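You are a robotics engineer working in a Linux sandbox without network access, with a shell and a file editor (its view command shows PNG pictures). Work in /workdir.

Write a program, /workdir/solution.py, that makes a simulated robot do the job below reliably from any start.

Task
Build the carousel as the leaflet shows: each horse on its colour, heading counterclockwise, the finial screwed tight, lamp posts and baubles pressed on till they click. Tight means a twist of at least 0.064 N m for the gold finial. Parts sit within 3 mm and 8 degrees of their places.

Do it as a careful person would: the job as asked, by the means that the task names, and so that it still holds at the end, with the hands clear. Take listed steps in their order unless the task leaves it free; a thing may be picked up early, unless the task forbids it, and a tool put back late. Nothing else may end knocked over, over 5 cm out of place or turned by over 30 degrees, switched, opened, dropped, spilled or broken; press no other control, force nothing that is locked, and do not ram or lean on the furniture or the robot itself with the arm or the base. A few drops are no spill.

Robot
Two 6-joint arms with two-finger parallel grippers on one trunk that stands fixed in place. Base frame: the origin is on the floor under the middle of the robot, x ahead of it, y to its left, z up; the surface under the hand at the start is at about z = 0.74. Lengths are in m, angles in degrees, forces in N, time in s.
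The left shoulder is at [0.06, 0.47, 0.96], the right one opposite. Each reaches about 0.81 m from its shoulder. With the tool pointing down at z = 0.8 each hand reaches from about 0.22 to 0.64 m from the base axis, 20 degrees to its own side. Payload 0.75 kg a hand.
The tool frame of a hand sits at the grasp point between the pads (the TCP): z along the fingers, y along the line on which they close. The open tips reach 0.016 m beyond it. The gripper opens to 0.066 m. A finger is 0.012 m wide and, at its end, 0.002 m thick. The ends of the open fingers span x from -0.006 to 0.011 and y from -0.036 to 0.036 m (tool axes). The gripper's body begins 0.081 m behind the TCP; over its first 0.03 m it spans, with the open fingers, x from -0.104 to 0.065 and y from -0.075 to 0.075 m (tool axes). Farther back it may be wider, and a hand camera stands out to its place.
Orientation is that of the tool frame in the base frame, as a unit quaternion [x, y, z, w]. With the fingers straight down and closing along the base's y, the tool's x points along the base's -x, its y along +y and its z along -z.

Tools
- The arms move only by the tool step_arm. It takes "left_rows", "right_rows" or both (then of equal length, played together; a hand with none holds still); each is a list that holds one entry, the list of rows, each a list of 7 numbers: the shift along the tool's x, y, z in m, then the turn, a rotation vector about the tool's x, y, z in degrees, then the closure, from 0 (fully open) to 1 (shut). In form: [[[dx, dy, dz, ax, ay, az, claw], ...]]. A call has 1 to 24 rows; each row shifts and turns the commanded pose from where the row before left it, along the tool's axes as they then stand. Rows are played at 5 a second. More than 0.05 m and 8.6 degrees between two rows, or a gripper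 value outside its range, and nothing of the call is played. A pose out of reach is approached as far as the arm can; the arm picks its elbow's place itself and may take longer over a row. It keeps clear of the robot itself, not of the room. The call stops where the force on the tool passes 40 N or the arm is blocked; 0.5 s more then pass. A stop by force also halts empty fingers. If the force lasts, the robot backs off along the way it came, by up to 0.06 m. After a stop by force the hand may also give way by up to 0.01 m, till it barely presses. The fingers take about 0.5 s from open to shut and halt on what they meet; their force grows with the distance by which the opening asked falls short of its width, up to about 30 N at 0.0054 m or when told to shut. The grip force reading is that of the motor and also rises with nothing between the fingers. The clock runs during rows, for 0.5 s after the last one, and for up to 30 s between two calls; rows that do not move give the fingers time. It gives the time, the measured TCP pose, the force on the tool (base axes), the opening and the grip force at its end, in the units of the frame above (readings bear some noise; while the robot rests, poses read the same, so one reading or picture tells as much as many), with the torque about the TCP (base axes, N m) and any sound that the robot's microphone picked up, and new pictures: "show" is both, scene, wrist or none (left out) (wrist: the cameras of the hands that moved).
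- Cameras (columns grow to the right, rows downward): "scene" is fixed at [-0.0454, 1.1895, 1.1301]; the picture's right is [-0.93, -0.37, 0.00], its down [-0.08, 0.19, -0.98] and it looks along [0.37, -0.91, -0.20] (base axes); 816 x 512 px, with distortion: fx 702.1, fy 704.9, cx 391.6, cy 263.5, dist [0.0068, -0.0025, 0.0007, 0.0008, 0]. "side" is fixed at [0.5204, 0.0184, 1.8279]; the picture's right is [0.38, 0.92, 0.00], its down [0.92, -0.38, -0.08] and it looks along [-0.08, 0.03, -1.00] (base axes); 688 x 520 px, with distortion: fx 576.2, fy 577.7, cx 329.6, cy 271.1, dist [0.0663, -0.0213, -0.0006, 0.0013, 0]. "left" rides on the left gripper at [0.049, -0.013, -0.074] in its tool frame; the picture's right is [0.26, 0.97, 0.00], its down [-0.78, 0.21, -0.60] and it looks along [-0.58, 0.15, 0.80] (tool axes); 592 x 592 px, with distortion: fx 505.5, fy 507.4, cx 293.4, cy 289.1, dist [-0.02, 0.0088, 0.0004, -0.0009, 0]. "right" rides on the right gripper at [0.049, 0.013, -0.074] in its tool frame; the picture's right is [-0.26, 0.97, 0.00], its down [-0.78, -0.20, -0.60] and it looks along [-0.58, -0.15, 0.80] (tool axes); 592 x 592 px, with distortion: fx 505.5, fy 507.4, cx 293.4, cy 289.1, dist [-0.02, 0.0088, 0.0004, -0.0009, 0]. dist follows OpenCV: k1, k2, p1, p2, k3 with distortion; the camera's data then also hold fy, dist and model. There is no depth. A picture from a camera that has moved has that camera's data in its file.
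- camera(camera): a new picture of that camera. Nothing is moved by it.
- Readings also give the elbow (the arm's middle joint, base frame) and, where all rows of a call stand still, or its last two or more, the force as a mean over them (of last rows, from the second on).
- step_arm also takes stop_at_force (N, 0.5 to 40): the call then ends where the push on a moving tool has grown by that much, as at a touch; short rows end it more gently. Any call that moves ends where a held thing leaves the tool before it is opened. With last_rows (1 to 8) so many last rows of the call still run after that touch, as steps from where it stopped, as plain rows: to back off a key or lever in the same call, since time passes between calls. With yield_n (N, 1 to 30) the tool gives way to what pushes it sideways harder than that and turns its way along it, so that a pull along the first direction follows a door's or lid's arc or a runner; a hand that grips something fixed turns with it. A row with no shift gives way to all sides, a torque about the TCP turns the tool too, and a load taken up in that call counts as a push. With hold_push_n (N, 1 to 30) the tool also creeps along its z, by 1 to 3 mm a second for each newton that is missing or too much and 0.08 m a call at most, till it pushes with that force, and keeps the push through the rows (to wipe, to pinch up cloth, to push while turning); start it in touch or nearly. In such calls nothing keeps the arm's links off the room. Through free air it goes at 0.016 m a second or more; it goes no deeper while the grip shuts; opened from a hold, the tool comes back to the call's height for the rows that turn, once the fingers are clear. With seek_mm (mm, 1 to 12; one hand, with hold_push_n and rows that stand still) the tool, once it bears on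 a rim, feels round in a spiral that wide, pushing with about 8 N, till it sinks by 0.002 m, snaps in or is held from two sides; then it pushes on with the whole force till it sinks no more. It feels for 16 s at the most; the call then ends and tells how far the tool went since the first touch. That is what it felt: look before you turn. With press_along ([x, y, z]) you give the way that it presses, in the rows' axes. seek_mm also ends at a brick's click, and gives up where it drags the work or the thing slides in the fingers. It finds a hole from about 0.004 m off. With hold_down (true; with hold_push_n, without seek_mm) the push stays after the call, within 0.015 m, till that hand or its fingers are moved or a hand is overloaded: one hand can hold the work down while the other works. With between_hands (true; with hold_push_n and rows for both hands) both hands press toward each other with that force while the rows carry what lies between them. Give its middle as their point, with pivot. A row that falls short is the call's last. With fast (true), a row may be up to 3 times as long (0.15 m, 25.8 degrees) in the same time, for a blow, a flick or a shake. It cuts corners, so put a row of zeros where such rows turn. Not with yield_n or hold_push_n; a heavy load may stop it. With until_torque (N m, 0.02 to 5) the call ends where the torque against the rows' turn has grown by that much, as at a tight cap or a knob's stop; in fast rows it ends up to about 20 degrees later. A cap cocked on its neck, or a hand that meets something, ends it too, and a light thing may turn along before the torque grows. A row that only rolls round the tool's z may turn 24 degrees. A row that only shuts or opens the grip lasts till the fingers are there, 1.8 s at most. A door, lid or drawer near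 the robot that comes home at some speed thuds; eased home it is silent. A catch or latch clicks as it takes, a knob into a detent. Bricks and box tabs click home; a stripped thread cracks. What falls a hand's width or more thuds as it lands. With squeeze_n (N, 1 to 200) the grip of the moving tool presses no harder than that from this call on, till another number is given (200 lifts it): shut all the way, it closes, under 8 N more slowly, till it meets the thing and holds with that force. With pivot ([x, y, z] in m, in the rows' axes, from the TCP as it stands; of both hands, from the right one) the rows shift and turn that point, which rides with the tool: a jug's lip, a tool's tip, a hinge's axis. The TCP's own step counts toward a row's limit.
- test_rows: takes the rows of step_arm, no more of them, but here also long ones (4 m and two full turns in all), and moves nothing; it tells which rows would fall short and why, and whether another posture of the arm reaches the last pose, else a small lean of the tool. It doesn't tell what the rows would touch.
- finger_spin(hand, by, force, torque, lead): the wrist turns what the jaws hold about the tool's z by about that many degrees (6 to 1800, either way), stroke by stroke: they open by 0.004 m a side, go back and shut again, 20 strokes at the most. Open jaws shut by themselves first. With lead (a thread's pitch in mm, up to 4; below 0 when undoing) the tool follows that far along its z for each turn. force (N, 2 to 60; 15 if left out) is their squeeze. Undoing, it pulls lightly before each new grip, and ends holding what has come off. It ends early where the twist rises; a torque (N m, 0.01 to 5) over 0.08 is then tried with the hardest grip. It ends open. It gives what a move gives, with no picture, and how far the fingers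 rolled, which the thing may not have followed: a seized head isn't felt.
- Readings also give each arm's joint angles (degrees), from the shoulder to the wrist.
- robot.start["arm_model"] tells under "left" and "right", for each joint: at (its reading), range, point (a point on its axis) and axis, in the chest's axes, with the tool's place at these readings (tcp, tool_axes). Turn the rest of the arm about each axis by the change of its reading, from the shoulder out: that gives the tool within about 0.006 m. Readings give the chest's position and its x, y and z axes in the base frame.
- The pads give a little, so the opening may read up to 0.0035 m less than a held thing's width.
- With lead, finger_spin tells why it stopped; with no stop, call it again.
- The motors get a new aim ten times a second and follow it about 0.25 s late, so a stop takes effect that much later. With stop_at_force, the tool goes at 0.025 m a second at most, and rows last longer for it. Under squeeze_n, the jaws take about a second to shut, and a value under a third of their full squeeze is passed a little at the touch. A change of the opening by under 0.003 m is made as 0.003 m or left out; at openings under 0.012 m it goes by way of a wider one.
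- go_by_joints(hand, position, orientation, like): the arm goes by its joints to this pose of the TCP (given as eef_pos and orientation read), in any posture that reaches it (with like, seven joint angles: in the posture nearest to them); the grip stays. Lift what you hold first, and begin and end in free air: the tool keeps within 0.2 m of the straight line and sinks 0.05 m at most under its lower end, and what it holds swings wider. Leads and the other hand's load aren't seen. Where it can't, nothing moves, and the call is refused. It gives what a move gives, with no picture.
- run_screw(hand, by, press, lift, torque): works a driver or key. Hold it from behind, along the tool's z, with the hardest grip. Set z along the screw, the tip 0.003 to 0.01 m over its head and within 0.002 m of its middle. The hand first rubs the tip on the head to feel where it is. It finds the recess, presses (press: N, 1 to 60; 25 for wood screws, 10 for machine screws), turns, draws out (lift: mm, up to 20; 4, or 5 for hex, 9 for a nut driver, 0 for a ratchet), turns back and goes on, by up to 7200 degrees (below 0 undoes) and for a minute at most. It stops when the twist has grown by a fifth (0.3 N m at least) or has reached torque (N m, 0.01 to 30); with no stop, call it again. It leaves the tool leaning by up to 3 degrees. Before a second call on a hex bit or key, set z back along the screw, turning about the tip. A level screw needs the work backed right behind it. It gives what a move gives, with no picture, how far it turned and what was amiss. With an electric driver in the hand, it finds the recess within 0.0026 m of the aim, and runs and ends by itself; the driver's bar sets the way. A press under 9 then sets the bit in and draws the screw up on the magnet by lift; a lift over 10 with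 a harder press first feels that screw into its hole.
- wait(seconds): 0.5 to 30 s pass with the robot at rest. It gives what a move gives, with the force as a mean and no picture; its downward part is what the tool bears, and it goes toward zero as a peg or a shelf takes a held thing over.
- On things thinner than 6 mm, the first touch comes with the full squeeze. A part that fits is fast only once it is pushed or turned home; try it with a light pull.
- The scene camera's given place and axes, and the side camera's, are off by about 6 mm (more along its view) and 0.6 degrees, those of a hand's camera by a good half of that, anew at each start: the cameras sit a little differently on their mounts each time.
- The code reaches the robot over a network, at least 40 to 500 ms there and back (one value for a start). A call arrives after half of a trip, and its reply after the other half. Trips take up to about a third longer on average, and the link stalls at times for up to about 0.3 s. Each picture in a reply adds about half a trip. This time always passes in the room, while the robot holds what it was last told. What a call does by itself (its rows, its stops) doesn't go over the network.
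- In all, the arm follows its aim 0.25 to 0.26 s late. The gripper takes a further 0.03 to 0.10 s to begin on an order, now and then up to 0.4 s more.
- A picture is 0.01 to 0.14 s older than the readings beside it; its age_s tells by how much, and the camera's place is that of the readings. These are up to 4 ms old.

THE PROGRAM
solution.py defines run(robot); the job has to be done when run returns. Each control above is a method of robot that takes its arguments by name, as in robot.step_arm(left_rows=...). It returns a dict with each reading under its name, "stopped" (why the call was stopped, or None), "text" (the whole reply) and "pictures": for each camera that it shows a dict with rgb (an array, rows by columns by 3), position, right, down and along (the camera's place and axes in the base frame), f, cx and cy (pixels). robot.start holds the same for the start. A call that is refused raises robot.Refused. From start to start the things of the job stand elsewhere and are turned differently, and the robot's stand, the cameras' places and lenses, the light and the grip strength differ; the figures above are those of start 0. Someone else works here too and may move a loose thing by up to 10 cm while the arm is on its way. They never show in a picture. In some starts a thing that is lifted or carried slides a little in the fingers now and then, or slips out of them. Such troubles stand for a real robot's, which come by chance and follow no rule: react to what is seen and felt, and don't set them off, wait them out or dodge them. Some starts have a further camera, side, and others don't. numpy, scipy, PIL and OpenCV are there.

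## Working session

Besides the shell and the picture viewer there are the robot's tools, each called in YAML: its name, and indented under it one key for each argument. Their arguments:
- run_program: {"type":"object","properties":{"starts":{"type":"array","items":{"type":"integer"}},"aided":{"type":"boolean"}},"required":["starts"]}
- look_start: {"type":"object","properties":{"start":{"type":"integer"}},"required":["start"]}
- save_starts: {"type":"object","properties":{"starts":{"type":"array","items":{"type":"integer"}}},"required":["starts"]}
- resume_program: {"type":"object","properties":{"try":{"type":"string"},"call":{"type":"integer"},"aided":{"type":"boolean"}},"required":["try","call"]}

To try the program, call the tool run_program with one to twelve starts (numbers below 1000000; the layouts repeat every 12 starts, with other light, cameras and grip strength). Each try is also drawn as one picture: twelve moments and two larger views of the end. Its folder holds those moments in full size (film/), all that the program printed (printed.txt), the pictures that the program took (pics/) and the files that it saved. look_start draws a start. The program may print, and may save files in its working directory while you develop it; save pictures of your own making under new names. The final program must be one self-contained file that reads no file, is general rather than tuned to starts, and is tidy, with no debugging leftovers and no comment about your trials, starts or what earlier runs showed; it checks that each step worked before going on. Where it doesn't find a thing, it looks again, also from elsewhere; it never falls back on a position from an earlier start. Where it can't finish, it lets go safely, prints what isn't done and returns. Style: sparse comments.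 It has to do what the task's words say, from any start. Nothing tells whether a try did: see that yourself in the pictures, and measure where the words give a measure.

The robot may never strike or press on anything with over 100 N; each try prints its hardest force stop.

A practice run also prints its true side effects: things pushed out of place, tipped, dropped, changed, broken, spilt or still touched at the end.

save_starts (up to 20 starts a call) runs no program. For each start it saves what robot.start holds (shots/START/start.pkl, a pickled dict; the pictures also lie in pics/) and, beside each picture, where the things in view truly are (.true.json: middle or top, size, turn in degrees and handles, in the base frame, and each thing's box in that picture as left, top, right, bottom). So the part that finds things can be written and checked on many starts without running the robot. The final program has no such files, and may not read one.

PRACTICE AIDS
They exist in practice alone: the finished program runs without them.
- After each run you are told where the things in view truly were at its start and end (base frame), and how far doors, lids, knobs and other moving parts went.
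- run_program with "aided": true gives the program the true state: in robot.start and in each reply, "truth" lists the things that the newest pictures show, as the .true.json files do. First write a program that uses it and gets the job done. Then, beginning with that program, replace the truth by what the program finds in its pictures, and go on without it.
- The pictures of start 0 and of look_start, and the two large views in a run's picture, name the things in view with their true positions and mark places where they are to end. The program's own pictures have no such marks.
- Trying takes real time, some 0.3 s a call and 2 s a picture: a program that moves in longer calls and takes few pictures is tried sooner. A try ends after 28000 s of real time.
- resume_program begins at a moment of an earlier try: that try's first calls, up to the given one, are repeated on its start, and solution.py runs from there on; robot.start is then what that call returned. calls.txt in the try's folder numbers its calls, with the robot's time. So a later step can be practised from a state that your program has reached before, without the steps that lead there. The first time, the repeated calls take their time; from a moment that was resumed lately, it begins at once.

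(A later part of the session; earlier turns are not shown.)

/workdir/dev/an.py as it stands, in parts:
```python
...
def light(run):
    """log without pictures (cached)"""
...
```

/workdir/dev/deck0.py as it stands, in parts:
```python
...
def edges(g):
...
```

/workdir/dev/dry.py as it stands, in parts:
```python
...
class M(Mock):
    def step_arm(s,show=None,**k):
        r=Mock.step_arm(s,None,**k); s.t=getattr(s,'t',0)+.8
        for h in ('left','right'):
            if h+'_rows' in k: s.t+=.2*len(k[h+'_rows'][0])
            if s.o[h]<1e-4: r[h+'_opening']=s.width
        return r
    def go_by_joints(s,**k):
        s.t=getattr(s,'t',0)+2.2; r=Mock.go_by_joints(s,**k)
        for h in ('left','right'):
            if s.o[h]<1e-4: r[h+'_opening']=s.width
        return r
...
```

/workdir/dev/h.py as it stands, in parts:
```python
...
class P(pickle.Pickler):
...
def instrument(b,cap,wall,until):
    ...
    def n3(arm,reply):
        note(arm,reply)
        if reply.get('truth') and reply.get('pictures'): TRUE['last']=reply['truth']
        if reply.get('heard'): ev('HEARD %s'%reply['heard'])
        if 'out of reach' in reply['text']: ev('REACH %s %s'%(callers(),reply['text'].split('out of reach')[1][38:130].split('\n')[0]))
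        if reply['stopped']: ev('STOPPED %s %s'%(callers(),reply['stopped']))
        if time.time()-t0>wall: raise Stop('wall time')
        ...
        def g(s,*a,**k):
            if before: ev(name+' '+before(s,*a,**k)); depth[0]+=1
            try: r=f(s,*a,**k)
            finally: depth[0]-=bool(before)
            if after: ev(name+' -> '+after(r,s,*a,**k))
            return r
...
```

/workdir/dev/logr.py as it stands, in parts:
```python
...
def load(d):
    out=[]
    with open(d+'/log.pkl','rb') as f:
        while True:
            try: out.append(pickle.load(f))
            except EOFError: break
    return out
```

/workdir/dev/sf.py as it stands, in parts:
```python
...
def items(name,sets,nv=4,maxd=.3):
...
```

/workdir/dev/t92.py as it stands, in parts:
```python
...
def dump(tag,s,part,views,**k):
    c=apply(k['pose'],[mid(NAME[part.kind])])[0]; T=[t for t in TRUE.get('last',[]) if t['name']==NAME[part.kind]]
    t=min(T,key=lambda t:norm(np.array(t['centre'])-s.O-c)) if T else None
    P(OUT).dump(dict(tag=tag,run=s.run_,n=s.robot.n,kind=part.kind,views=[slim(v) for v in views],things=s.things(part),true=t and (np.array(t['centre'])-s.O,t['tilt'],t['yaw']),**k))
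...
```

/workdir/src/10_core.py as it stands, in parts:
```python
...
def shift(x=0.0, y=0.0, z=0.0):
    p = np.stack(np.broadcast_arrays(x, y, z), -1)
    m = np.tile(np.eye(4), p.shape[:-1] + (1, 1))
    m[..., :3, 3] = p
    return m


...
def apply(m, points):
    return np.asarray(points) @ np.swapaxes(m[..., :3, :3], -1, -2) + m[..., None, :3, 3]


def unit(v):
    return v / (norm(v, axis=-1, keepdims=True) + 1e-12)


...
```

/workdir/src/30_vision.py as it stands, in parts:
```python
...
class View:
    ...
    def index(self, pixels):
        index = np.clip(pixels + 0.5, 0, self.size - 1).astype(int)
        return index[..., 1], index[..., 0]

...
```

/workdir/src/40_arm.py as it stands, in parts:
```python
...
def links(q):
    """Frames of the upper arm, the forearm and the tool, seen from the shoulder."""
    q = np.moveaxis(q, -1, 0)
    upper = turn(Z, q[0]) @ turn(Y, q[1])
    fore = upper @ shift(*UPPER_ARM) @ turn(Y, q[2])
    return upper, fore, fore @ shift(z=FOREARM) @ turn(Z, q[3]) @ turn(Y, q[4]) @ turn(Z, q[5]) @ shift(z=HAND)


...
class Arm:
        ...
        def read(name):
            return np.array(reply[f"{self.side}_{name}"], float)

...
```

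```bash
cd /workdir; python3 -c "
import pickle
s=pickle.load(open('shots/0/start.pkl','rb'))
for k,v in s['arm_model']['right'].items(): print(k,v)
"
```

```text
at [62.87, 31.5, 0.0, 46.92, 0.11, 103.0, 62.31]
range [[-175.0, 175.0], [-104.0, 70.0], [0.0, 0.0], [2.0, 178.0], [-175.0, 175.0], [-105.0, 126.0], [-175.0, 175.0]]
point [[0.06, -0.47, -0.0481], [0.06, -0.47, 0.0], [0.06, -0.47, 0.0], [0.1546, -0.2853, 0.2247], [0.244, -0.1109, 0.2648], [0.2887, -0.0238, 0.2849], [0.2873, -0.026, 0.1802]]
axis [[0.0, 0.0, 1.0], [-0.89, 0.4561, 0.0], [0.0, 0.0, 0.0], [-0.89, 0.4561, 0.0], [0.4468, 0.8718, 0.2008], [-0.8901, 0.4557, 0.0018], [-0.0129, -0.0212, -0.9997]]
slides [False, False, False, False, False, False, False]
tcp [0.2862, -0.028, 0.0852]
tool_axes [[-0.9999, -0.0092, 0.0123], [-0.0094, 0.9997, -0.0211], [-0.0121, -0.0212, -0.9997]]
```

```bash
cd /workdir/dev; rm -f held_a.pkl held_b.pkl; cat > t100.py <<'E'
from an import *
import glob,os
tot=0;bad=0;ref=0
for d in sorted(glob.glob('/workdir/runs/03[1-3]_*')+glob.glob('/workdir/runs/02[678]_*')):
    run=d.split('/')[-1]
    if not os.path.exists(d+'/log.pkl'): continue
    L=light(run); k=0; lo=999
    for n,l in enumerate(L):
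        if l[2] and 'left_joint angles' in l[2]: lo=min(lo,l[2]['left_joint angles'][3],l[2]['right_joint angles'][3])
        if l[0]=='go_by_joints':
            tot+=1
            if not l[2] or 'left_joint angles' not in l[2]:
                ref+=1; continue
            q=np.array(l[2][l[1]['hand']+'_joint angles']); like=np.array(l[1]['like'])
            if np.abs(q-like).max()>6:
                bad+=1;k+=1
                if k<3: print(run,n,np.round(like).astype(int),np.round(q).astype(int),l[2]['stopped'])
    if lo<18: print('   ',run,'min elbow',lo)
print(tot,ref,bad)
E
time python3 t100.py 2>&1 | cut -c1-170 | tail -60
```

```text
031_start110 170 [ 47  10   0 119 -17  -4 -21] [ 47  10   0 119  -8  -3 -30] None
031_start110 197 [ 44  13   0 113  -1  -1 -14] [ 44  14   0 113   7   0 -23] None
031_start113 192 [25 31  0 92 71 -4 95] [25 33  0 92 77 -3 89] None
032_start120 487 [  58   32    0   92    4   51 -155] [  55   36    0   77    4   70 -150] stopped (right hand): the held thing left the tool; the commanded pose is now t
032_start122 398 [ 43  33   0  96 -43  83 -94] [  62   52    0   58  -41   52 -119] stopped (right hand): the force on the tool passed its limit at 43 N (the readings are
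032_start122 400 [ 42  32   0  80 -69  46 -23] [  60   48    0   58  -39   54 -108] stopped (right hand): the held thing left the tool; the commanded pose is now the meas
032_start125 714 [ 33  30   0  76  16  57 -46] [36 33  0 76  2 64 -6] stopped (left hand): the held thing left the tool; the commanded pose is now the measured one
    032_start125 min elbow 17.5
032_start126 256 [ 30  42   0  85 -26   1  98] [ 30  42   0  85 -32   2 104] None
032_start129 375 [57 30  0 99 24  0 75] [56 30  0 99 18  1 82] None
033_start136 483 [ 34  41   0  38  27  68 -98] [ 34  62   0   1  24  89 -89] None
033_start136 484 [  52   47    0   49  -18   44 -145] [  52   70    0    2  -14   74 -152] None
    033_start136 min elbow 1.2
    033_start142 min elbow 14.8
033_start143 778 [  63   53    0   57   -1   51 -148] [ 30  38   0  78 -11  72 -16] stopped (left hand): the force on the tool passed its limit at 50 N (the readings are 
11121 0 26
real	0m3.002s
user	0m3.094s
sys	0m0.089s
```

```bash
cd /workdir/dev; cat logr.py; grep -c "" ../runs/033_start136/out.txt; grep -i -n "refus" ../runs/033_start136/out.txt | head -5 | cut -c1-400; for d in ../runs/03[1-3]_*; do echo -n "$(basename $d | cut -c10-):$(grep -ic refus $d/out.txt) "; done; echo; cat ../runs/03[1-3]_*/out.txt | grep -i refus | sed 's/[-0-9.]\+/N/g' | cut -c1-260 | sort | uniq -c | sort -rn | head
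```

```text
import pickle,time
class Log:
    def __init__(s,robot):
        s._r=robot; s.Refused=robot.Refused; s.start=robot.start; s._f=open('log.pkl','wb'); s.n=0
        pickle.dump(('start',{},robot.start,time.time()),s._f); s._f.flush()
    def __getattr__(s,name):
        f=getattr(s._r,name)
        def g(**k):
            s.n+=1
            try: r=f(**k)
            except s.Refused as e: pickle.dump(("refused",k,None,time.time()),s._f); print("REFUSED",name,str(e)[:160]); raise
            pickle.dump((name,k,r,time.time()),s._f); s._f.flush(); return r
        return g
def load(d):
    out=[]
    with open(d+'/log.pkl','rb') as f:
        while True:
            try: out.append(pickle.load(f))
            except EOFError: break
    return out
871
167:REFUSED go_by_joints it found no way there; nothing moved
247:REFUSED go_by_joints it found no way there; nothing moved
338:REFUSED go_by_joints it found no way there; nothing moved
367:REFUSED go_by_joints it found no way there; nothing moved
423:REFUSED go_by_joints it found no way there; nothing moved
108:38 109:27 110:21 111:46 112:15 113:20 114:13 115:13 116:20 117:18 118:9 119:8 120:17 121:10 122:1 123:27 124:15 125:17 126:15 127:18 128:21 129:25 130:24 131:11 132:22 133:20 134:10 135:9 136:9 137:15 138:10 139:10 140:8 141:25 142:31 143:3 
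    621 REFUSED go_by_joints it found no way there; nothing moved
```

```bash
cd /workdir/dev; cat > t101.py <<'E'
from an import *
L=light('033_start136')
for n in range(478,490):
    l=L[n]; r=l[2]
    print(n,l[0],{k:(np.round(v,3).tolist() if k in('like','position') else v if k=='hand' else '..') for k,v in l[1].items()}, r['time_s'], r['left_joint angles'],r['right_joint angles'])
print(L[483][2]['text'][:1500])
print(L[484][2]['text'][:600])
E
python3 t101.py | cut -c1-330; sed -n 480,492p ../runs/033_start136/calls.txt | cut -c1-250
```

```text
478 step_arm {'right_rows': '..'} 945.7 [0.0, -17.1, 0.0, 109.7, -0.2, 85.3, -0.2] [12.7, 49.6, 0.0, 63.5, 40.4, 79.9, 65.0]
479 step_arm {'right_rows': '..'} 947.6 [0.0, -17.1, 0.0, 109.7, -0.2, 85.3, -0.2] [12.7, 49.6, 0.0, 63.5, 40.4, 79.9, 64.9]
480 step_arm {'right_rows': '..'} 948.9 [0.0, -17.1, 0.0, 109.7, -0.2, 85.3, -0.2] [12.6, 46.2, 0.0, 62.0, 39.9, 83.8, 68.1]
480 963.8 s step_arm
481 967.5 s go_by_joints
482 968.5 s step_arm
483 972.0 s step_arm
484 973.1 s step_arm
485 974.6 s step_arm
486 977.6 s go_by_joints
487 979.3 s go_by_joints
488 982.0 s go_by_joints
489 983.8 s go_by_joints
490 986.6 s go_by_joints
491 987.7 s step_arm
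492 989.2 s step_armTraceback (most recent call last):
  File "/workdir/dev/t101.py", line 5, in <module>
    print(n,l[0],{k:(np.round(v,3).tolist() if k in('like','position') else v if k=='hand' else '..') for k,v in l[1].items()}, r['time_s'], r['left_joint angles'],r['right_joint angles'])
                                                                                                                                ~^^^^^^^^^^
TypeError: 'NoneType' object is not subscriptable
```

```bash
cd /workdir/dev; cat > t101.py <<'E'
from an import *
L=light('033_start136')
for n in range(480,492):
    l=L[n]; r=l[2]
    print(n,l[0],{k:(np.round(v,3 if k=='position' else 0).tolist() if k in('like','position') else v if k=='hand' else '..') for k,v in l[1].items() if k!='orientation'}, r and (r['time_s'],r['right_joint angles'],r['right_eef_pos']))
print(L[483][2]['text'][:900])
print(L[484][2]['text'][:300])
# refusals: what do they look like
import glob,os
R=[]
for d in sorted(glob.glob('/workdir/runs/03[1-3]_*')):
    run=d.split('/')[-1]; L=light(run); last=None
    for n,l in enumerate(L):
        if l[0] in('refused','go_by_joints') and 'like' in l[1]:
            h=l[1]['hand']; o='left' if h=='right' else 'right'
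            R.append((l[0]=='refused',np.array(last[h+'_joint angles']),np.array(l[1]['like']),np.array(last[h+'_eef_pos']),np.array(l[1]['position']),np.array(last[o+'_eef_pos']),run,n))
        if l[2] and 'left_joint angles' in l[2]: last=l[2]
pickle.dump(R,open('refus.pkl','wb'))
f=np.array([r[0] for r in R]); e=np.array([r[2][3] for r in R]); 
for a,b in ((0,30),(30,35),(35,40),(40,45),(45,50),(50,60),(60,80),(80,180)):
    m=(e>=a)&(e<b); print(a,b,m.sum(),f[m].sum())
E
python3 t101.py | cut -c1-330
```

```text
480 step_arm {'right_rows': '..'} (948.9, [12.6, 46.2, 0.0, 62.0, 39.9, 83.8, 68.1], [0.5352, -0.2328, 0.8791])
481 refused {'hand': 'right', 'position': [0.541, -0.041, 1.06], 'like': [34.0, 40.0, 0.0, 38.0, 27.0, 68.0, -98.0]} None
482 go_by_joints {'hand': 'right', 'position': [0.557, -0.137, 0.97], 'like': [24.0, 42.0, 0.0, 50.0, 33.0, 76.0, -15.0]} (951.9, [23.9, 43.4, 0.0, 50.4, 32.9, 76.2, -14.8], [0.5531, -0.1365, 0.9522])
483 go_by_joints {'hand': 'right', 'position': [0.542, -0.041, 1.057], 'like': [34.0, 41.0, 0.0, 38.0, 27.0, 68.0, -98.0]} (955.0, [34.4, 61.9, 0.0, 1.2, 24.2, 88.8, -89.0], [0.5471, -0.0373, 1.0239])
484 go_by_joints {'hand': 'right', 'position': [0.514, 0.05, 0.952], 'like': [52.0, 47.0, 0.0, 49.0, -18.0, 44.0, -145.0]} (958.2, [52.5, 69.8, 0.0, 2.2, -13.9, 74.0, -152.2], [0.521, 0.0554, 0.9395])
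485 step_arm {'right_rows': '..'} (959.7, [52.5, 70.2, 0.0, 2.2, -14.0, 73.6, -152.2], [0.5221, 0.0557, 0.9356])
486 go_by_joints {'hand': 'left', 'position': [0.437, 0.121, 0.86], 'like': [24.0, 34.0, 0.0, 103.0, 84.0, 55.0, -42.0]} (962.7, [52.5, 70.2, 0.0, 2.2, -14.0, 73.6, -152.2], [0.5223, 0.0555, 0.9356])
487 step_arm {'left_rows': '..', 'show': '..'} (963.8, [52.5, 70.2, 0.0, 2.2, -14.0, 73.6, -152.2], [0.5223, 0.0555, 0.9356])
488 go_by_joints {'hand': 'left', 'position': [0.596, 0.122, 0.867], 'like': [18.0, 57.0, 0.0, 54.0, 66.0, 65.0, 137.0]} (967.5, [52.5, 70.2, 0.0, 2.2, -14.0, 73.6, -152.2], [0.5224, 0.0554, 0.9356])
489 step_arm {'left_rows': '..', 'show': '..'} (968.5, [52.5, 70.2, 0.0, 2.2, -14.0, 73.6, -152.2], [0.5224, 0.0554, 0.9356])
490 step_arm {'right_rows': '..'} (972.0, [51.1, 70.7, 0.0, 2.2, -10.9, 70.8, -155.1], [0.5316, 0.0574, 0.9341])
491 step_arm {'left_rows': '..'} (973.1, [51.1, 70.7, 0.0, 2.2, -10.9, 70.8, -155.1], [0.5316, 0.0574, 0.9341])
time_s: 955.0
left_eef_pos: [0.3362, 0.4709, 1.0511]
left_orientation: [0.001, 1.0, 0.002, 0.019]
left_contact_force: [5.6, -0.6, 3.6]
left_moment: [-0.05, 0.05, -0.1]
left_opening: 0.066
left_grip_force: 0.0
left_joint angles: [0.0, -17.1, 0.0, 109.7, -0.2, 85.3, -0.2]
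left_elbow: [0.0292, 0.4702, 1.2642]
right_eef_pos: [0.5471, -0.0373, 1.0239]
right_orientation: [0.857, -0.409, -0.073, -0.305]
right_contact_force: [-7.8, -4.5, -7.4]
right_moment: [-0.13, 0.06, -0.1]
right_opening: 0.0028
right_grip_force: 26.3
right_joint angles: [34.4, 61.9, 0.0, 1.2, 24.2, 88.8, -89.0]
right_elbow: [0.302, -0.3051, 1.0489]
chest position: [0.0001, 0.0, 0.9599]
chest axes: [[1.0, 0.0, 0.0], [0.0, 1.0, 0.0], [0.0, 0.0, 1.0]]
time_s: 958.2
left_eef_pos: [0.3362, 0.4709, 1.0511]
left_orientation: [0.001, 1.0, 0.002, 0.019]
left_contact_force: [6.6, -0.6, 2.6]
left_moment: [-0.06, 0.09, -0.09]
left_opening: 0.066
left_grip_force: 0.0
left_joint angles: [0.0, -17.1, 0.0, 109.7, -0.2, 85.3, -0.2]
left_elbow: [0.0292, 0.4702,
0 30 66 9
30 35 225 16
35 40 517 69
40 45 733 69
45 50 1103 111
50 60 2130 124
60 80 2659 113
80 180 4309 110
```

```bash
cd /workdir/dev; cat > t102.py <<'E'
from an import *
R=pickle.load(open('refus.pkl','rb'))
f=np.array([r[0] for r in R]); a=np.array([np.delete(r[1],2) for r in R]); b=np.array([np.delete(r[2],2) for r in R])
d=np.abs(b-a)
def tab(name,x,edges):
    print(name,' '.join('%g-%g:%d/%d'%(p,q,f[(x>=p)&(x<q)].sum(),((x>=p)&(x<q)).sum()) for p,q in zip(edges,edges[1:])))
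for j in range(6): tab('d%d'%j,d[:,j],[0,10,20,40,60,90,120,160,200,360])
tab('dmax',d.max(1),[0,10,20,40,60,90,120,160,200,360])
tab('q5',b[:,4],[-110,0,20,40,60,80,100,130])
tab('|q6|',np.abs(b[:,5]),[0,30,60,90,120,150,180])
tab('|q4|',np.abs(b[:,3]),[0,30,60,90,120,150,180])
tab('q2',b[:,1],[-100,0,20,40,50,60,65,70,80])
p=np.array([r[4] for r in R]); o=np.array([r[5] for r in R]); s=np.array([r[3] for r in R])
tab('other',norm(p-o,axis=1),[0,.1,.15,.2,.3,.4,2])
tab('dz',p[:,2]-s[:,2],[-1,-.1,-.05,0,.05,.1,.2,1])
for i in np.where(f&(d.max(1)<60))[0][:25]: print(R[i][6:],a[i].round().astype(int),b[i].round().astype(int),round(norm(p[i]-o[i]),2))
E
python3 t102.py | cut -c1-230
```

```text
d0 0-10:311/5083 10-20:170/2671 20-40:127/2636 40-60:13/1056 60-90:0/296 90-120:0/0 120-160:0/0 160-200:0/0 200-360:0/0
d1 0-10:370/5511 10-20:172/2632 20-40:71/1646 40-60:8/994 60-90:0/959 90-120:0/0 120-160:0/0 160-200:0/0 200-360:0/0
d2 0-10:261/4693 10-20:158/2275 20-40:135/2590 40-60:48/1485 60-90:18/675 90-120:1/24 120-160:0/0 160-200:0/0 200-360:0/0
d3 0-10:89/3977 10-20:93/2001 20-40:194/2612 40-60:110/1456 60-90:84/1191 90-120:36/421 120-160:15/77 160-200:0/7 200-360:0/0
d4 0-10:187/4809 10-20:154/2693 20-40:143/2744 40-60:73/1087 60-90:44/296 90-120:15/72 120-160:5/41 160-200:0/0 200-360:0/0
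d5 0-10:27/2586 10-20:16/1005 20-40:37/1669 40-60:43/1430 60-90:133/1656 90-120:118/1313 120-160:101/1321 160-200:70/454 200-360:76/308
dmax 0-10:13/1248 10-20:9/780 20-40:20/1701 40-60:41/1803 60-90:148/2473 90-120:129/1581 120-160:115/1391 160-200:70/457 200-360:76/308
q5 -110-0:66/439 0-20:38/168 20-40:101/1535 40-60:239/4248 60-80:134/3042 80-100:37/2120 100-130:6/190
|q6| 0-30:105/3170 30-60:93/1839 60-90:115/1923 90-120:87/1728 120-150:142/1997 150-180:79/1085
|q4| 0-30:365/6408 30-60:163/3534 60-90:92/1588 90-120:1/211 120-150:0/1 150-180:0/0
q2 -100-0:0/1199 0-20:20/1138 20-40:232/4510 40-50:249/3057 50-60:116/1687 60-65:4/136 65-70:0/15 70-80:0/0
other 0-0.1:33/693 0.1-0.15:0/1348 0.15-0.2:0/819 0.2-0.3:0/467 0.3-0.4:10/299 0.4-2:578/8116
dz -1--0.1:63/1513 -0.1--0.05:60/1287 -0.05-0:85/2096 0-0.05:107/2474 0.05-0.1:115/2043 0.1-0.2:103/1808 0.2-1:88/521
('031_start108', 251) [  32   57   45   12   43 -112] [  38   52   46  -24   51 -162] 0.66
('031_start109', 699) [  7   2 153 -32 -10  17] [ 38   5 103 -76  19 -28] 0.69
('031_start109', 700) [  7   2 153 -32 -10  17] [ 22   4 128 -54   5  -5] 0.8
('031_start110', 146) [ 53  14 110 -20   7 -14] [ 46  21 125 -75 -32  45] 0.58
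('031_start111', 566) [  0 -17 110   0  85   0] [38 39 71 12 48  4] 0.04
('031_start111', 568) [19 12 91  6 66  2] [38 39 71 12 48  4] 0.04
('031_start111', 570) [29 26 82  9 57  3] [38 39 71 12 48  4] 0.04
('031_start111', 572) [  0 -17 110   0  85   0] [38 39 71 12 48  4] 0.04
('031_start111', 574) [19 12 91  6 66  2] [38 39 71 12 48  4] 0.04
('031_start111', 576) [28 26 81  9 58  3] [38 39 71 12 48  4] 0.04
('031_start111', 578) [38 34 73 12 53  4] [38 39 71 12 48  3] 0.04
('031_start111', 579) [38 34 73 12 53  4] [38 36 71 12 50  3] 0.06
('031_start111', 581) [38 35 73 12 52  4] [38 36 71 12 50  3] 0.06
('031_start111', 583) [38 34 71 12 49  4] [38 39 71 12 48  3] 0.04
('031_start111', 584) [38 34 71 12 49  4] [38 36 71 12 48  3] 0.06
('031_start111', 586) [38 35 71 12 48  3] [38 36 71 12 48  4] 0.06
('031_start111', 739) [  52   41   74  -22   -6 -109] [  60   59   40  -17   30 -167] 0.36
('031_start111', 1024) [ 27  11  88 -11  62 -31] [ 53  39  65 -23  38 -61] 0.09
('031_start111', 1026) [ 40  25  77 -17  50 -46] [ 53  39  65 -23  38 -61] 0.09
('031_start111', 1030) [ 27  11  88 -11  61 -31] [ 53  39  65 -23  38 -61] 0.09
('031_start111', 1032) [ 40  25  77 -17  50 -45] [ 53  39  65 -23  38 -61] 0.09
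('031_start111', 1034) [ 40  18  90  -9  54 -52] [ 53  39  65 -23  38 -61] 0.09
('031_start111', 1036) [ 47  29  78 -16  46 -56] [ 53  39  65 -23  38 -61] 0.09
('031_start111', 1038) [ 50  34  72 -19  42 -58] [ 53  39  65 -23  38 -61] 0.09
('031_start112', 199) [ 49  16 108  14 -15 -52] [ 49  33  79 -11  19 -81] 0.51
```

```bash
cd /workdir/dev; cat > t103.py <<'E'
from an import *
import glob
R=[]
for d in sorted(glob.glob('/workdir/runs/03[1-3]_*')):
    run=d.split('/')[-1]; L=light(run); last=None; prev=None
    for n,l in enumerate(L):
        if l[0]=='go_by_joints' and not l[2]['stopped']:
            h=l[1]['hand']
            R.append((run,n,np.delete(last[h+'_joint angles'],2),np.delete(l[1]['like'],2),l[2]['time_s']-last['time_s'],prev,l[2]['text']))
        if l[2] and 'left_joint angles' in l[2]: last=l[2]
        prev=l[0]
from collections import Counter
print(Counter(re.sub(r'[-0-9.]+','N',r[6].split('chest axes')[1].split('\n',1)[-1])[:200] for r in R).most_common(6))
S=[r for r in R if r[5] in('go_by_joints','refused')]
d=np.array([np.abs(r[3]-r[2]) for r in S]); t=np.array([r[4] for r in S])
ps=[links(np.linspace(r[2],r[3],20)*DEG)[2] for r in S]
pl=np.array([norm(gap(p[:-1],p[1:]).reshape(-1,2,3),axis=2).sum(0) for p in ps])
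for nm,x in (('dmax',d.max(1)),('len',pl[:,0]*1000),('rot',pl[:,1]/DEG)):
    e=np.percentile(x,np.linspace(0,100,9)); print(nm)
    for p,q in zip(e,e[1:]):
        m=(x>=p)&(x<=q); print('  %.0f-%.0f'%(p,q),np.percentile(t[m],[0,5,25,50,75,95,100]).round(1))
for r,dd,p in zip(S,d,pl):
    if r[0]=='033_start136' and r[1] in(482,483,484): print(r[1],dd.max(),p[0],p[1]/DEG,r[4])
E
python3 t103.py | cut -c1-430
```

```text
[(': [[N, N, N], [N, N, N], [N, N, N]]', 10932), ('stops so far: N, the hardest at N N', 184)]
dmax
  1-10 [0.8 0.9 0.9 1.  1.2 1.4 2.1]
  10-30 [0.9 1.  1.2 1.3 1.5 1.9 4.1]
  30-43 [1.1 1.3 1.5 1.6 1.8 2.3 5.1]
  43-57 [1.3 1.4 1.6 1.8 2.  2.5 6.6]
  57-71 [1.5 1.6 1.8 2.1 2.3 2.7 7.9]
  71-92 [1.7 1.8 2.  2.2 2.4 2.8 6.4]
  92-121 [1.9 2.1 2.2 2.4 2.7 3.2 6.2]
  121-312 [2.3 2.5 2.7 2.9 3.2 4.  5.4]
len
  5-53 [0.8 0.9 1.  1.1 1.6 2.5 6.2]
  53-78 [0.8 0.9 1.1 1.5 1.9 2.7 6.6]
  78-112 [1.  1.2 1.5 1.9 2.3 3.  7.9]
  112-141 [1.  1.1 1.5 1.9 2.4 3.1 4.1]
  141-176 [1.  1.2 1.5 1.9 2.4 3.1 4.9]
  176-228 [1.1 1.4 1.7 2.1 2.6 3.4 5.4]
  228-336 [1.2 1.4 1.7 2.1 2.5 3.4 4.6]
  336-810 [1.3 1.7 2.2 2.5 2.8 3.3 4.9]
rot
  0-5 [0.8 0.9 1.  1.  1.2 1.4 2.1]
  5-30 [0.9 1.  1.2 1.3 1.6 2.2 3.5]
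  30-48 [1.1 1.2 1.4 1.6 2.  2.5 5.1]
  48-61 [1.1 1.4 1.6 1.8 2.1 2.7 4.2]
  61-75 [1.3 1.5 1.7 1.9 2.2 2.7 6.6]
  75-96 [1.4 1.7 2.  2.2 2.5 3.  7.9]
  96-125 [1.6 1.9 2.2 2.5 2.8 3.3 6.4]
  125-358 [1.7 2.2 2.5 2.8 3.2 4.  5.4]
482 83.3793720709574 0.13455398283122286 104.1127009905799 3.0
483 83.34099956146682 0.14355523298874304 101.65369577112006 3.1000000000000227
484 56.33161301036117 0.12827877450523617 91.00916573634892 3.2000000000000455
```

```bash
cd /workdir/dev; cat >> t103.py <<'E'
print('----')
runs=np.array([r[0] for r in S]); x=d.max(1); after=np.array([r[5]=='refused' for r in S])
res=np.zeros(len(S))
for slope in (1/60,1/70,1/80,1/90):
    for r in set(runs):
        m=runs==r; res[m]=t[m]-slope*x[m]; res[m]-=np.median(res[m&~after])
    print(1/slope,np.percentile(res[~after],[1,5,25,50,75,90,95,98,99,100]).round(2),np.percentile(res[after],[1,5,25,50,75,90,95,99]).round(2))
for r in set(runs):
    m=runs==r; res[m]=t[m]-x[m]/80; res[m]-=np.median(res[m&~after])
for i,r in enumerate(S):
    if r[0]=='033_start136' and r[1] in(482,483,484): print(r[1],res[i])
for i in np.argsort(-res*~after)[:24]: print(S[i][:2],S[i][2].round().astype(int),S[i][3].round().astype(int),res[i].round(1))
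E
python3 t103.py | sed -n '/----/,$p' | cut -c1-230
```

```text
----
60.0 [-0.81 -0.58 -0.27  0.    0.11  0.23  0.31  0.41  0.52  2.07] [-0.22 -0.12  0.13  0.36  0.63  1.01  1.46  2.61]
70.0 [-0.38 -0.3  -0.14  0.    0.14  0.31  0.42  0.57  0.7   2.21] [-0.1  -0.01  0.2   0.41  0.69  1.06  1.5   2.62]
80.0 [-0.19 -0.15 -0.08  0.    0.17  0.37  0.5   0.69  0.83  2.26] [-0.06  0.02  0.24  0.44  0.73  1.09  1.57  2.63]
90.0 [-0.24 -0.19 -0.1   0.    0.16  0.37  0.51  0.72  0.9   2.28] [-0.12 -0.01  0.23  0.44  0.71  1.08  1.55  2.62]
482 0.672134419821395
483 0.7726140761900502
484 1.2102314080788932
('033_start140', 1176) [  0 -17 110   0  85   0] [ 60  30  59  67  37 -73] 2.3
('032_start123', 188) [ 51  46  49 -46  54 164] [-31  13 118  48  47  74] 1.4
('033_start133', 352) [  8  13 106 -26  25  25] [33 39 75 45 52 92] 1.3
('033_start136', 484) [ 34  62   1  24  89 -89] [  52   47   49  -18   44 -145] 1.2
('033_start137', 433) [ 40  44  52  20  54 -80] [  61   50   57  -45   48 -117] 1.2
('031_start114', 348) [ 20  36  78  70  63 -21] [  69   26   97  -98   33 -160] 1.2
('033_start143', 257) [  36    7  107   73   24 -165] [ 45  48  56 -41  68 -93] 1.2
('033_start137', 555) [ 18  34  80  71  66 -16] [  65   27   97  -99   33 -153] 1.1
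('032_start128', 769) [ 24  38  74  38  66 -46] [  40   42   41    9   88 -152] 1.1
('033_start132', 634) [51 43 48 -1 82 -1] [  49   36   46  -16   89 -111] 1.1
('031_start110', 292) [ 10  21  87  18  40 -43] [  9  26 119  63  28  69] 1.1
('033_start140', 1225) [ 34  33  51  -1 114  88] [ 54  43  40 -27  50  33] 1.1
('032_start128', 775) [ 40  15 116  46 -24 170] [  64   24  104 -103   30  155] 1.1
('032_start123', 712) [  75   43   80  -92   35 -163] [43 34 87 84 38  4] 1.1
('031_start108', 103) [25 36 70 49 90 60] [ 74  50  61 -44 101 129] 1.0
('031_start112', 330) [ 54  23  86  -7  19 -10] [ 59  46  61 -41  66 -84] 1.0
('031_start109', 213) [  37   53   58   -8   35 -105] [ 28  53  48  63  25 -72] 1.0
('031_start112', 362) [  38   23   69   -7   58 -143] [ 42  15 108  19  46 117] 1.0
('032_start123', 48) [ 26   3 121 109  30  25] [ 34   8 131 -50 -31 156] 1.0
('032_start127', 261) [ 60  17  56 -12  14  89] [31 50 53 41 76 77] 1.0
('033_start132', 280) [58 32 76  6 13 79] [15 50 66 68 67 70] 1.0
('031_start118', 48) [ 27   4 120 105  31  28] [ 35   8 130 -54 -30 160] 1.0
('033_start132', 316) [ 43  44  72 -70  55  62] [ 52  46  75 -86  39 -73] 1.0
('032_start125', 219) [18 45 67 51 24 80] [ 47  49  50 -48  51 157] 1.0
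```

```bash
cd /workdir/dev; cat > t104.py <<'E'
from an import *
R=[r for r in pickle.load(open('refus.pkl','rb')) if norm(r[4]-r[5])>.25 and norm(r[3]-r[5])>.25]
f=np.array([r[0] for r in R]); a=np.array([np.delete(r[1],2) for r in R])*DEG; b=np.array([np.delete(r[2],2) for r in R])*DEG
T=links(np.linspace(a,b,24,axis=1))[2]
def tab(name,x,edges):
    print(name,' '.join('%g..%g:%d/%d'%(p,q,f[(x>=p)&(x<q)].sum(),((x>=p)&(x<q)).sum()) for p,q in zip(edges,edges[1:])))
def sink(z): return (np.minimum(z[:,0],z[:,-1])-z.min(1))*1000
E=[0,.1,1,2,3,5,7,10,15,20,30,40,50,70,300]
tab('tcp',sink(T[...,2,3]),E)
P=apply(T.reshape(-1,4,4),BODY.vertices)[...,2].reshape(len(R),24,-1)
tab('body',sink(np.minimum(P.min(2),T[...,2,3])),E)
p=T[...,:3,3]; line=np.linspace(p[:,0],p[:,-1],24,axis=1)
tab('dev',norm(p-line,axis=2).max(1)*1000,[0,10,20,30,40,50,60,80,100,150,200,900])
tab('below line',(line-p)[...,2].max(1)*1000,[-1,1,10,20,30,40,50,60,80,100,150,200,900])
tab('zmin',p[...,2].min(1),[0,.76,.78,.8,.82,.85,.9,.95,1,2])
E
python3 t104.py | cut -c1-330
```

```text
tcp 0..0.1:443/6224 0.1..1:30/271 1..2:10/145 2..3:10/115 3..5:15/171 5..7:6/90 7..10:10/94 10..15:16/173 15..20:9/145 20..30:10/160 30..40:7/97 40..50:11/32 50..70:9/16 70..300:2/3
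body 0..0.1:478/6601 0.1..1:30/282 1..2:13/173 2..3:13/105 3..5:10/129 5..7:2/58 7..10:10/53 10..15:7/121 15..20:4/115 20..30:10/70 30..40:8/24 40..50:3/5 50..70:0/0 70..300:0/0
dev 0..10:134/2997 10..20:162/1546 20..30:63/837 30..40:59/597 40..50:54/473 50..60:29/290 60..80:40/406 80..100:28/291 100..150:16/254 150..200:2/36 200..900:1/9
below line -1..1:94/3279 1..10:225/2355 10..20:99/976 20..30:60/521 30..40:44/299 40..50:24/158 50..60:14/75 60..80:24/55 80..100:4/17 100..150:0/1 150..200:0/0 200..900:0/0
zmin 0..0.76:37/1131 0.76..0.78:0/0 0.78..0.8:0/0 0.8..0.82:0/0 0.82..0.85:0/0 0.85..0.9:0/0 0.9..0.95:0/0 0.95..1:0/0 1..2:0/0
```

```bash
cd /workdir; cat > dev/stub_elbow.py <<'E'
import sys,os
sys.path.insert(0,'/workdir/dev')
from h import *
def run(robot):
    s=int(os.getcwd().split('start')[-1]); out=open('out.txt','w',buffering=1)
    arm=Arm(robot,'right'); last=[robot.start]
    def J(): return np.delete(last[0]['right_joint angles'],2)
    def P(*a): print(*a,file=out)
    def go_(q,tag=''):
        q=np.array(q,float); tool=arm.shoulder@links(q*DEG)[2]; t=last[0]['time_s']
        try: last[0]=robot.go_by_joints(hand='right',position=tool[:3,3].tolist(),orientation=Rotation.from_matrix(tool[:3,:3]).as_quat().tolist(),like=np.insert(q,2,0).tolist())
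        except robot.Refused as e: P('  go',tag,q.round(),'REFUSED',str(e)[:80]); return False
        P('  go',tag,q.round(),'->',J(),'%.1f'%(last[0]['time_s']-t),last[0]['stopped'] or ''); return True
    def rows(v,n,tag='',turn_=(0,0,0),**k):
        R=Rotation.from_quat(last[0]['right_orientation']).as_matrix()
        last[0]=robot.step_arm(right_rows=[[[*(R.T@v).tolist(),*turn_,0.]]*n],**k)
        tx=last[0]['text']; P('  rows',tag,'->',J(),last[0]['stopped'] or '',tx.split('out of reach')[1][:120].replace('\n',' ') if 'out of reach' in tx else '')
    def radial():
        q=J()*DEG; return unit((links(q)[1]@shift(z=FOREARM))[:3,3])
    def stick():
        for e in (38,34,31,36,33):
            go_([24,33,50,33,76,-15]); go_([34,31,e,27,68,-98])
            if J()[2]<10: return True
        go_([20,45,30,0,70,0]); go_([20,58,3,0,83,0])
        if J()[2]<10: return True
        rows(radial()*.02,3,'out'); rows(-radial()*.02,3,'in')
        return J()[2]<10
    def r_park(): go_(PARKED/DEG,'park')
    def r_steps():
        for e in (11,20,35,60): q=J(); q[1]-=(e-q[2])/2; q[4]-=(e-q[2])/2; q[2]=e; go_(q,'steps')
    def r_elbow():
        for e in (12,25,50): q=J(); q[1]=min(q[1],25); q[2]=e; go_(q,'elbow only')
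    def r_out(): rows(radial()*.005,3,'out'); rows(-radial()*.01,4,'in')
    def r_down():
        q=J(); q[1]=30; go_(q,'up'); r=radial(); d=unit(DOWN-r*(r@DOWN)); rows(d*.04+r*.005,3,'down'); rows(-radial()*.01,4,'in')
    def r_nolike():
        tool=arm.shoulder@links(PARKED)[2]
        try: last[0]=robot.go_by_joints(hand='right',position=tool[:3,3].tolist(),orientation=Rotation.from_matrix(tool[:3,:3]).as_quat().tolist()); P('  nolike',J())
        except robot.Refused as e: P('  nolike refused',e)
    rem=[r_park,r_steps,r_elbow,r_out,r_down,r_nolike]
    if s%2: rem=rem[::-1]
    for r in rem*2:
        if J()[2]>10:
            P('stick'); 
            if not stick(): P('not stuck'); continue
        P(r.__name__); r()
    print('done')
E
cp dev/stub_elbow.py solution.py
```

```text
(no output)
```

run_program:
  starts: [136,137]
  aided: true

```text
start 136: the program ran to its end; ended at 331 s after 168 calls; force stops 0; side effects: none; picture: runs/034_start136/film.png
truly, at the start (base frame, m): pink horse middle [0.403, -0.268, 0.784], turned 68.0 degrees; teal horse middle [0.465, -0.145, 0.789], turned -90.0 degrees; purple horse middle [0.53, -0.145, 0.789], turned -90.0 degrees; white horse middle [0.53, -0.23, 0.789], turned -90.0 degrees; lower column middle [0.329, -0.373, 0.765], turned -146.0 degrees; upper column middle [0.341, -0.063, 0.792], turned 151.0 degrees; striped canopy middle [0.51, 0.18, 0.775], turned -90.0 degrees; lamp post middle [0.656, -0.185, 0.753], turned -60.0 degrees; lamp post middle [0.625, -0.068, 0.759], turned -22.0 degrees; lamp post middle [0.64, -0.222, 0.759], turned -74.0 degrees; lamp post middle [0.615, -0.302, 0.759], turned -3.0 degrees; gold finial middle [0.475, 0.308, 0.764],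 turned -32.0 degrees; purple bauble middle [0.611, 0.281, 0.76], turned 17.0 degrees; purple bauble middle [0.564, 0.297, 0.76], turned 66.0 degrees; purple bauble middle [0.682, 0.232, 0.748], turned 82.0 degrees; purple bauble middle [0.637, 0.094, 0.76], turned -37.0 degrees
truly, at the end (base frame, m): pink horse middle [0.403, -0.268, 0.784], turned 68.0 degrees; teal horse middle [0.465, -0.145, 0.789], turned -90.0 degrees; purple horse middle [0.53, -0.145, 0.789], turned -90.0 degrees; white horse middle [0.53, -0.23, 0.789], turned -90.0 degrees; lower column middle [0.329, -0.373, 0.765], turned -146.0 degrees; upper column middle [0.341, -0.063, 0.792], turned 151.0 degrees; striped canopy middle [0.51, 0.18, 0.775], turned -90.0 degrees; lamp post middle [0.656, -0.185, 0.753], turned -60.0 degrees; lamp post middle [0.625, -0.068, 0.759], turned -22.0 degrees; lamp post middle [0.64, -0.222, 0.759], turned -74.0 degrees; lamp post middle [0.615, -0.302, 0.759], turned -3.0 degrees; gold finial middle [0.475, 0.308, 0.764], turned -32.0 degrees; purple bauble middle [0.611, 0.281, 0.76], turned 17.0 degrees; purple bauble middle [0.564, 0.297, 0.76], turned 66.0 degrees; purple bauble middle [0.682, 0.232, 0.748], turned 82.0 degrees; purple bauble middle [0.637, 0.094, 0.76], turned -37.0 degrees
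done

start 137: the program ran to its end; ended at 283 s after 168 calls; force stops 0; side effects: none; picture: runs/034_start137/film.png
truly, at the start (base frame, m): pink horse middle [0.465, -0.23, 0.789], turned -90.0 degrees; teal horse middle [0.357, 0.0, 0.784], turned 0.0 degrees; purple horse middle [0.402, -0.081, 0.784], turned -87.0 degrees; white horse middle [0.53, -0.23, 0.789], turned -90.0 degrees; lower column middle [0.414, -0.408, 0.765], turned 160.0 degrees; upper column middle [0.342, -0.184, 0.757], turned 81.0 degrees; striped canopy middle [0.422, 0.226, 0.775], turned 16.0 degrees; lamp post middle [0.566, -0.174, 0.759], turned 9.0 degrees; lamp post middle [0.662, -0.084, 0.747], turned 0.0 degrees; lamp post middle [0.667, -0.178, 0.747], turned -28.0 degrees; lamp post middle [0.59, -0.267, 0.759], turned -14.0 degrees; gold finial middle [0.511, 0.344, 0.749], turned -162.0 degrees; purple bauble middle [0.601, 0.297, 0.76], turned 120.0 degrees; purple bauble middle [0.626, 0.233, 0.76], turned -10.0 degrees; purple bauble middle [0.631, 0.013, 0.76], turned -102.0 degrees; purple bauble middle [0.671, 0.133, 0.748], turned 112.0 degrees
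truly, at the end (base frame, m): pink horse middle [0.465, -0.23, 0.789], turned -90.0 degrees; teal horse middle [0.357, 0.0, 0.784], turned 0.0 degrees; purple horse middle [0.402, -0.081, 0.784], turned -87.0 degrees; white horse middle [0.53, -0.23, 0.789], turned -90.0 degrees; lower column middle [0.414, -0.408, 0.765], turned 160.0 degrees; upper column middle [0.342, -0.184, 0.757], turned 81.0 degrees; striped canopy middle [0.422, 0.226, 0.775], turned 16.0 degrees; lamp post middle [0.566, -0.174, 0.759], turned 9.0 degrees; lamp post middle [0.662, -0.084, 0.747], turned 0.0 degrees; lamp post middle [0.667, -0.178, 0.747], turned -28.0 degrees; lamp post middle [0.59, -0.267, 0.759], turned -14.0 degrees; gold finial middle [0.511, 0.344, 0.749], turned -162.0 degrees; purple bauble middle [0.601, 0.297, 0.76], turned 120.0 degrees; purple bauble middle [0.626, 0.233, 0.76], turned -10.0 degrees; purple bauble middle [0.631, 0.013, 0.76], turned -102.0 degrees; purple bauble middle [0.671, 0.133, 0.748], turned 112.0 degrees
done
```

```bash
cd /workdir; for s in 136 137; do sed 's/\[ */[/g; s/  */ /g' runs/034_start$s/out.txt | head -18 | cut -c1-200; grep -c "not stuck" runs/034_start$s/out.txt; grep -c REFUSED runs/034_start$s/out.txt; done
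```

```text
stick
 go [24. 33. 50. 33. 76. -15.] -> [24. 33.6 51. 32.5 76.2 -14.5] 1.8 
 go [34. 31. 38. 27. 68. -98.] -> [33.7 33. 38.8 27. 68.2 -97.7] 2.2 
 go [24. 33. 50. 33. 76. -15.] -> [24.1 33.8 49.8 32.7 76.4 -15.5] 2.1 
 go [34. 31. 34. 27. 68. -98.] -> [33.8 32.9 34.8 26.9 68.1 -97.6] 2.2 
 go [24. 33. 50. 33. 76. -15.] -> [24.2 33.8 49.9 32.4 76.2 -15.5] 2.2 
 go [34. 31. 31. 27. 68. -98.] -> [33.9 32.6 31.8 26.9 68.4 -97.6] 2.1 
 go [24. 33. 50. 33. 76. -15.] -> [24.2 33.8 50.1 32.6 76. -15.4] 2.2 
 go [34. 31. 36. 27. 68. -98.] -> [33.8 33.1 36.6 26.8 68.3 -97.7] 2.1 
 go [24. 33. 50. 33. 76. -15.] -> [24.2 33.8 50. 32.6 76.1 -15.6] 2.2 
 go [34. 31. 33. 27. 68. -98.] -> [33.8 32.8 33. 26.8 68.8 -97.3] 2.2 
 go [20. 45. 30. 0. 70. 0.] -> [20.1 45.6 30.7 0. 70.2 -0.5] 2.3 
 go [20. 58. 3. 0. 83. 0.] -> [19.8 51.2 19.2 -0.2 75.5 -0.1] 1.3 
 rows out -> [19.9 53.1 15.2 -0.2 77.5 -0.1] , approached as far as the arm can: row 1 (row 1: the arm is stretched; short by 0.019 m and 0.0 degrees) right joints a
 rows in -> [20.2 30.9 61.9 -0.1 53.4 -0.2] 
not stuck
stick
 go [24. 33. 50. 33. 76. -15.] -> [23.9 33.4 51.3 32.4 75.7 -14.7] 1.7 
12
0
stick
 go [24. 33. 50. 33. 76. -15.] -> [24. 33.6 51. 32.3 76.4 -14.3] 1.7 
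 go [34. 31. 38. 27. 68. -98.] -> [33.8 33.1 39. 26.9 68.2 -97.5] 1.8 
 go [24. 33. 50. 33. 76. -15.] -> [24.2 33.7 49.7 32.6 76.2 -15.6] 1.9 
 go [34. 31. 34. 27. 68. -98.] -> [33.9 33.1 34.6 26.8 68.4 -97.4] 1.9 
 go [24. 33. 50. 33. 76. -15.] -> [24.1 33.7 49.9 32.7 76.1 -15.7] 1.9 
 go [34. 31. 31. 27. 68. -98.] -> [33.9 33.1 31.9 26.6 68.2 -97.4] 1.9 
 go [24. 33. 50. 33. 76. -15.] -> [24.2 33.7 49.9 32.7 76. -15.5] 1.9 
 go [34. 31. 36. 27. 68. -98.] -> [33.9 32.9 37.5 26.8 67.9 -97.5] 1.8 
 go [24. 33. 50. 33. 76. -15.] -> [24.2 33.7 49.9 32.6 76.2 -15.6] 1.9 
 go [34. 31. 33. 27. 68. -98.] -> [33.8 33. 33.7 27. 68.4 -97.6] 1.9 
 go [20. 45. 30. 0. 70. 0.] -> [20.2 45.8 30.8 -0.1 70.2 -0.5] 2.1 
 go [20. 58. 3. 0. 83. 0.] -> [20.2 50. 21.8 -0.1 74. -0.2] 1.0 
 rows out -> [20.2 52.2 17. -0.1 76.4 -0.2] , approached as far as the arm can: row 1 (row 1: the arm is stretched; short by 0.019 m and 0.0 degrees) right joints a
 rows in -> [20.2 30.9 62.4 -0.2 53.1 -0.1] 
not stuck
stick
 go [24. 33. 50. 33. 76. -15.] -> [23.9 33.7 50.8 32.2 76.1 -14.2] 1.4 
12
0
```

```bash
cd /workdir; python3 - <<'E'
s=open('dev/stub_elbow.py').read()
a=s.index("    def stick():"); b=s.index("    def r_park")
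s=s[:a]+'''    LG=pickle.load(open('/workdir/runs/033_start136/light.pkl','rb')); rng=np.random.default_rng(s); first=[1]; t0=time.time()
    def stick():
        for k in range(2):
            go_([12.6,20,62,39.9,83.8,68.1]); go_([12.6,45,62,39.9,83.8,68.1])
            for n in (481,482,483):
                try: last[0]=robot.go_by_joints(**LG[n][1]); P('  replay',n,J())
                except robot.Refused: P('  replay',n,'refused')
            if J()[2]<10: return True
        go_([20,20,50,0,70,0])
        while time.time()-t0<900:
            go_(rng.uniform((0,20,16,-70,20,-170),(50,35,30,70,90,170)))
            if J()[2]<10: return True
            if rng.random()<.3:
                rows(radial()*.03,2,'fast',(unit(rng.normal(size=3))*25).tolist(),fast=True)
                if J()[2]<10: return True
'''+s[b:]
s=s.replace("P('not stuck'); continue","P('not stuck'); break")
open('dev/stub_elbow.py','w').write(s)
E
cp dev/stub_elbow.py solution.py
```

```text
(no output)
```

run_program:
  starts: [136,137]
  aided: true

```text
start 136: the program ran to its end; ended at 254 s after 114 calls; force stops 0; side effects: none; picture: runs/035_start136/film.png
truly, at the start (base frame, m): pink horse middle [0.403, -0.268, 0.784], turned 68.0 degrees; teal horse middle [0.465, -0.145, 0.789], turned -90.0 degrees; purple horse middle [0.53, -0.145, 0.789], turned -90.0 degrees; white horse middle [0.53, -0.23, 0.789], turned -90.0 degrees; lower column middle [0.329, -0.373, 0.765], turned -146.0 degrees; upper column middle [0.341, -0.063, 0.792], turned 151.0 degrees; striped canopy middle [0.51, 0.18, 0.775], turned -90.0 degrees; lamp post middle [0.656, -0.185, 0.753], turned -60.0 degrees; lamp post middle [0.625, -0.068, 0.759], turned -22.0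 degrees; lamp post middle [0.64, -0.222, 0.759], turned -74.0 degrees; lamp post middle [0.615, -0.302, 0.759], turned -3.0 degrees; gold finial middle [0.475, 0.308, 0.764], turned -32.0 degrees; purple bauble middle [0.611, 0.281, 0.76], turned 17.0 degrees; purple bauble middle [0.564, 0.297, 0.76], turned 66.0 degrees; purple bauble middle [0.682, 0.232, 0.748], turned 82.0 degrees; purple bauble middle [0.637, 0.094, 0.76], turned -37.0 degrees
truly, at the end (base frame, m): pink horse middle [0.403, -0.268, 0.784], turned 68.0 degrees; teal horse middle [0.465, -0.145, 0.789], turned -90.0 degrees; purple horse middle [0.53, -0.145, 0.789], turned -90.0 degrees; white horse middle [0.53, -0.23, 0.789], turned -90.0 degrees; lower column middle [0.329, -0.373, 0.765], turned -146.0 degrees; upper column middle [0.341, -0.063, 0.792], turned 151.0 degrees; striped canopy middle [0.51, 0.18, 0.775], turned -90.0 degrees; lamp post middle [0.656, -0.185, 0.753], turned -60.0 degrees; lamp post middle [0.625, -0.068, 0.759], turned -22.0 degrees; lamp post middle [0.64, -0.222, 0.759], turned -74.0 degrees; lamp post middle [0.615, -0.302, 0.759], turned -3.0 degrees; gold finial middle [0.475, 0.308, 0.764], turned -32.0 degrees; purple bauble middle [0.611, 0.281, 0.76], turned 17.0 degrees; purple bauble middle [0.564, 0.297, 0.76], turned 66.0 degrees; purple bauble middle [0.682, 0.232, 0.748], turned 82.0 degrees; purple bauble middle [0.637, 0.094, 0.76], turned -37.0 degrees
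done

start 137: the program ran to its end; ended at 257 s after 131 calls; force stops 0; side effects: none; picture: runs/035_start137/film.png
truly, at the start (base frame, m): pink horse middle [0.465, -0.23, 0.789], turned -90.0 degrees; teal horse middle [0.357, 0.0, 0.784], turned 0.0 degrees; purple horse middle [0.402, -0.081, 0.784], turned -87.0 degrees; white horse middle [0.53, -0.23, 0.789], turned -90.0 degrees; lower column middle [0.414, -0.408, 0.765], turned 160.0 degrees; upper column middle [0.342, -0.184, 0.757], turned 81.0 degrees; striped canopy middle [0.422, 0.226, 0.775], turned 16.0 degrees; lamp post middle [0.566, -0.174, 0.759], turned 9.0 degrees; lamp post middle [0.662, -0.084, 0.747], turned 0.0 degrees; lamp post middle [0.667, -0.178, 0.747], turned -28.0 degrees; lamp post middle [0.59, -0.267, 0.759], turned -14.0 degrees; gold finial middle [0.511, 0.344, 0.749], turned -162.0 degrees; purple bauble middle [0.601, 0.297, 0.76], turned 120.0 degrees; purple bauble middle [0.626, 0.233, 0.76], turned -10.0 degrees; purple bauble middle [0.631, 0.013, 0.76], turned -102.0 degrees; purple bauble middle [0.671, 0.133, 0.748], turned 112.0 degrees
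truly, at the end (base frame, m): pink horse middle [0.465, -0.23, 0.789], turned -90.0 degrees; teal horse middle [0.357, 0.0, 0.784], turned 0.0 degrees; purple horse middle [0.402, -0.081, 0.784], turned -87.0 degrees; white horse middle [0.53, -0.23, 0.789], turned -90.0 degrees; lower column middle [0.414, -0.408, 0.765], turned 160.0 degrees; upper column middle [0.342, -0.184, 0.757], turned 81.0 degrees; striped canopy middle [0.422, 0.226, 0.775], turned 16.0 degrees; lamp post middle [0.566, -0.174, 0.759], turned 9.0 degrees; lamp post middle [0.662, -0.084, 0.747], turned 0.0 degrees; lamp post middle [0.667, -0.178, 0.747], turned -28.0 degrees; lamp post middle [0.59, -0.267, 0.759], turned -14.0 degrees; gold finial middle [0.511, 0.344, 0.749], turned -162.0 degrees; purple bauble middle [0.601, 0.297, 0.76], turned 120.0 degrees; purple bauble middle [0.626, 0.233, 0.76], turned -10.0 degrees; purple bauble middle [0.631, 0.013, 0.76], turned -102.0 degrees; purple bauble middle [0.671, 0.133, 0.748], turned 112.0 degrees
done
```

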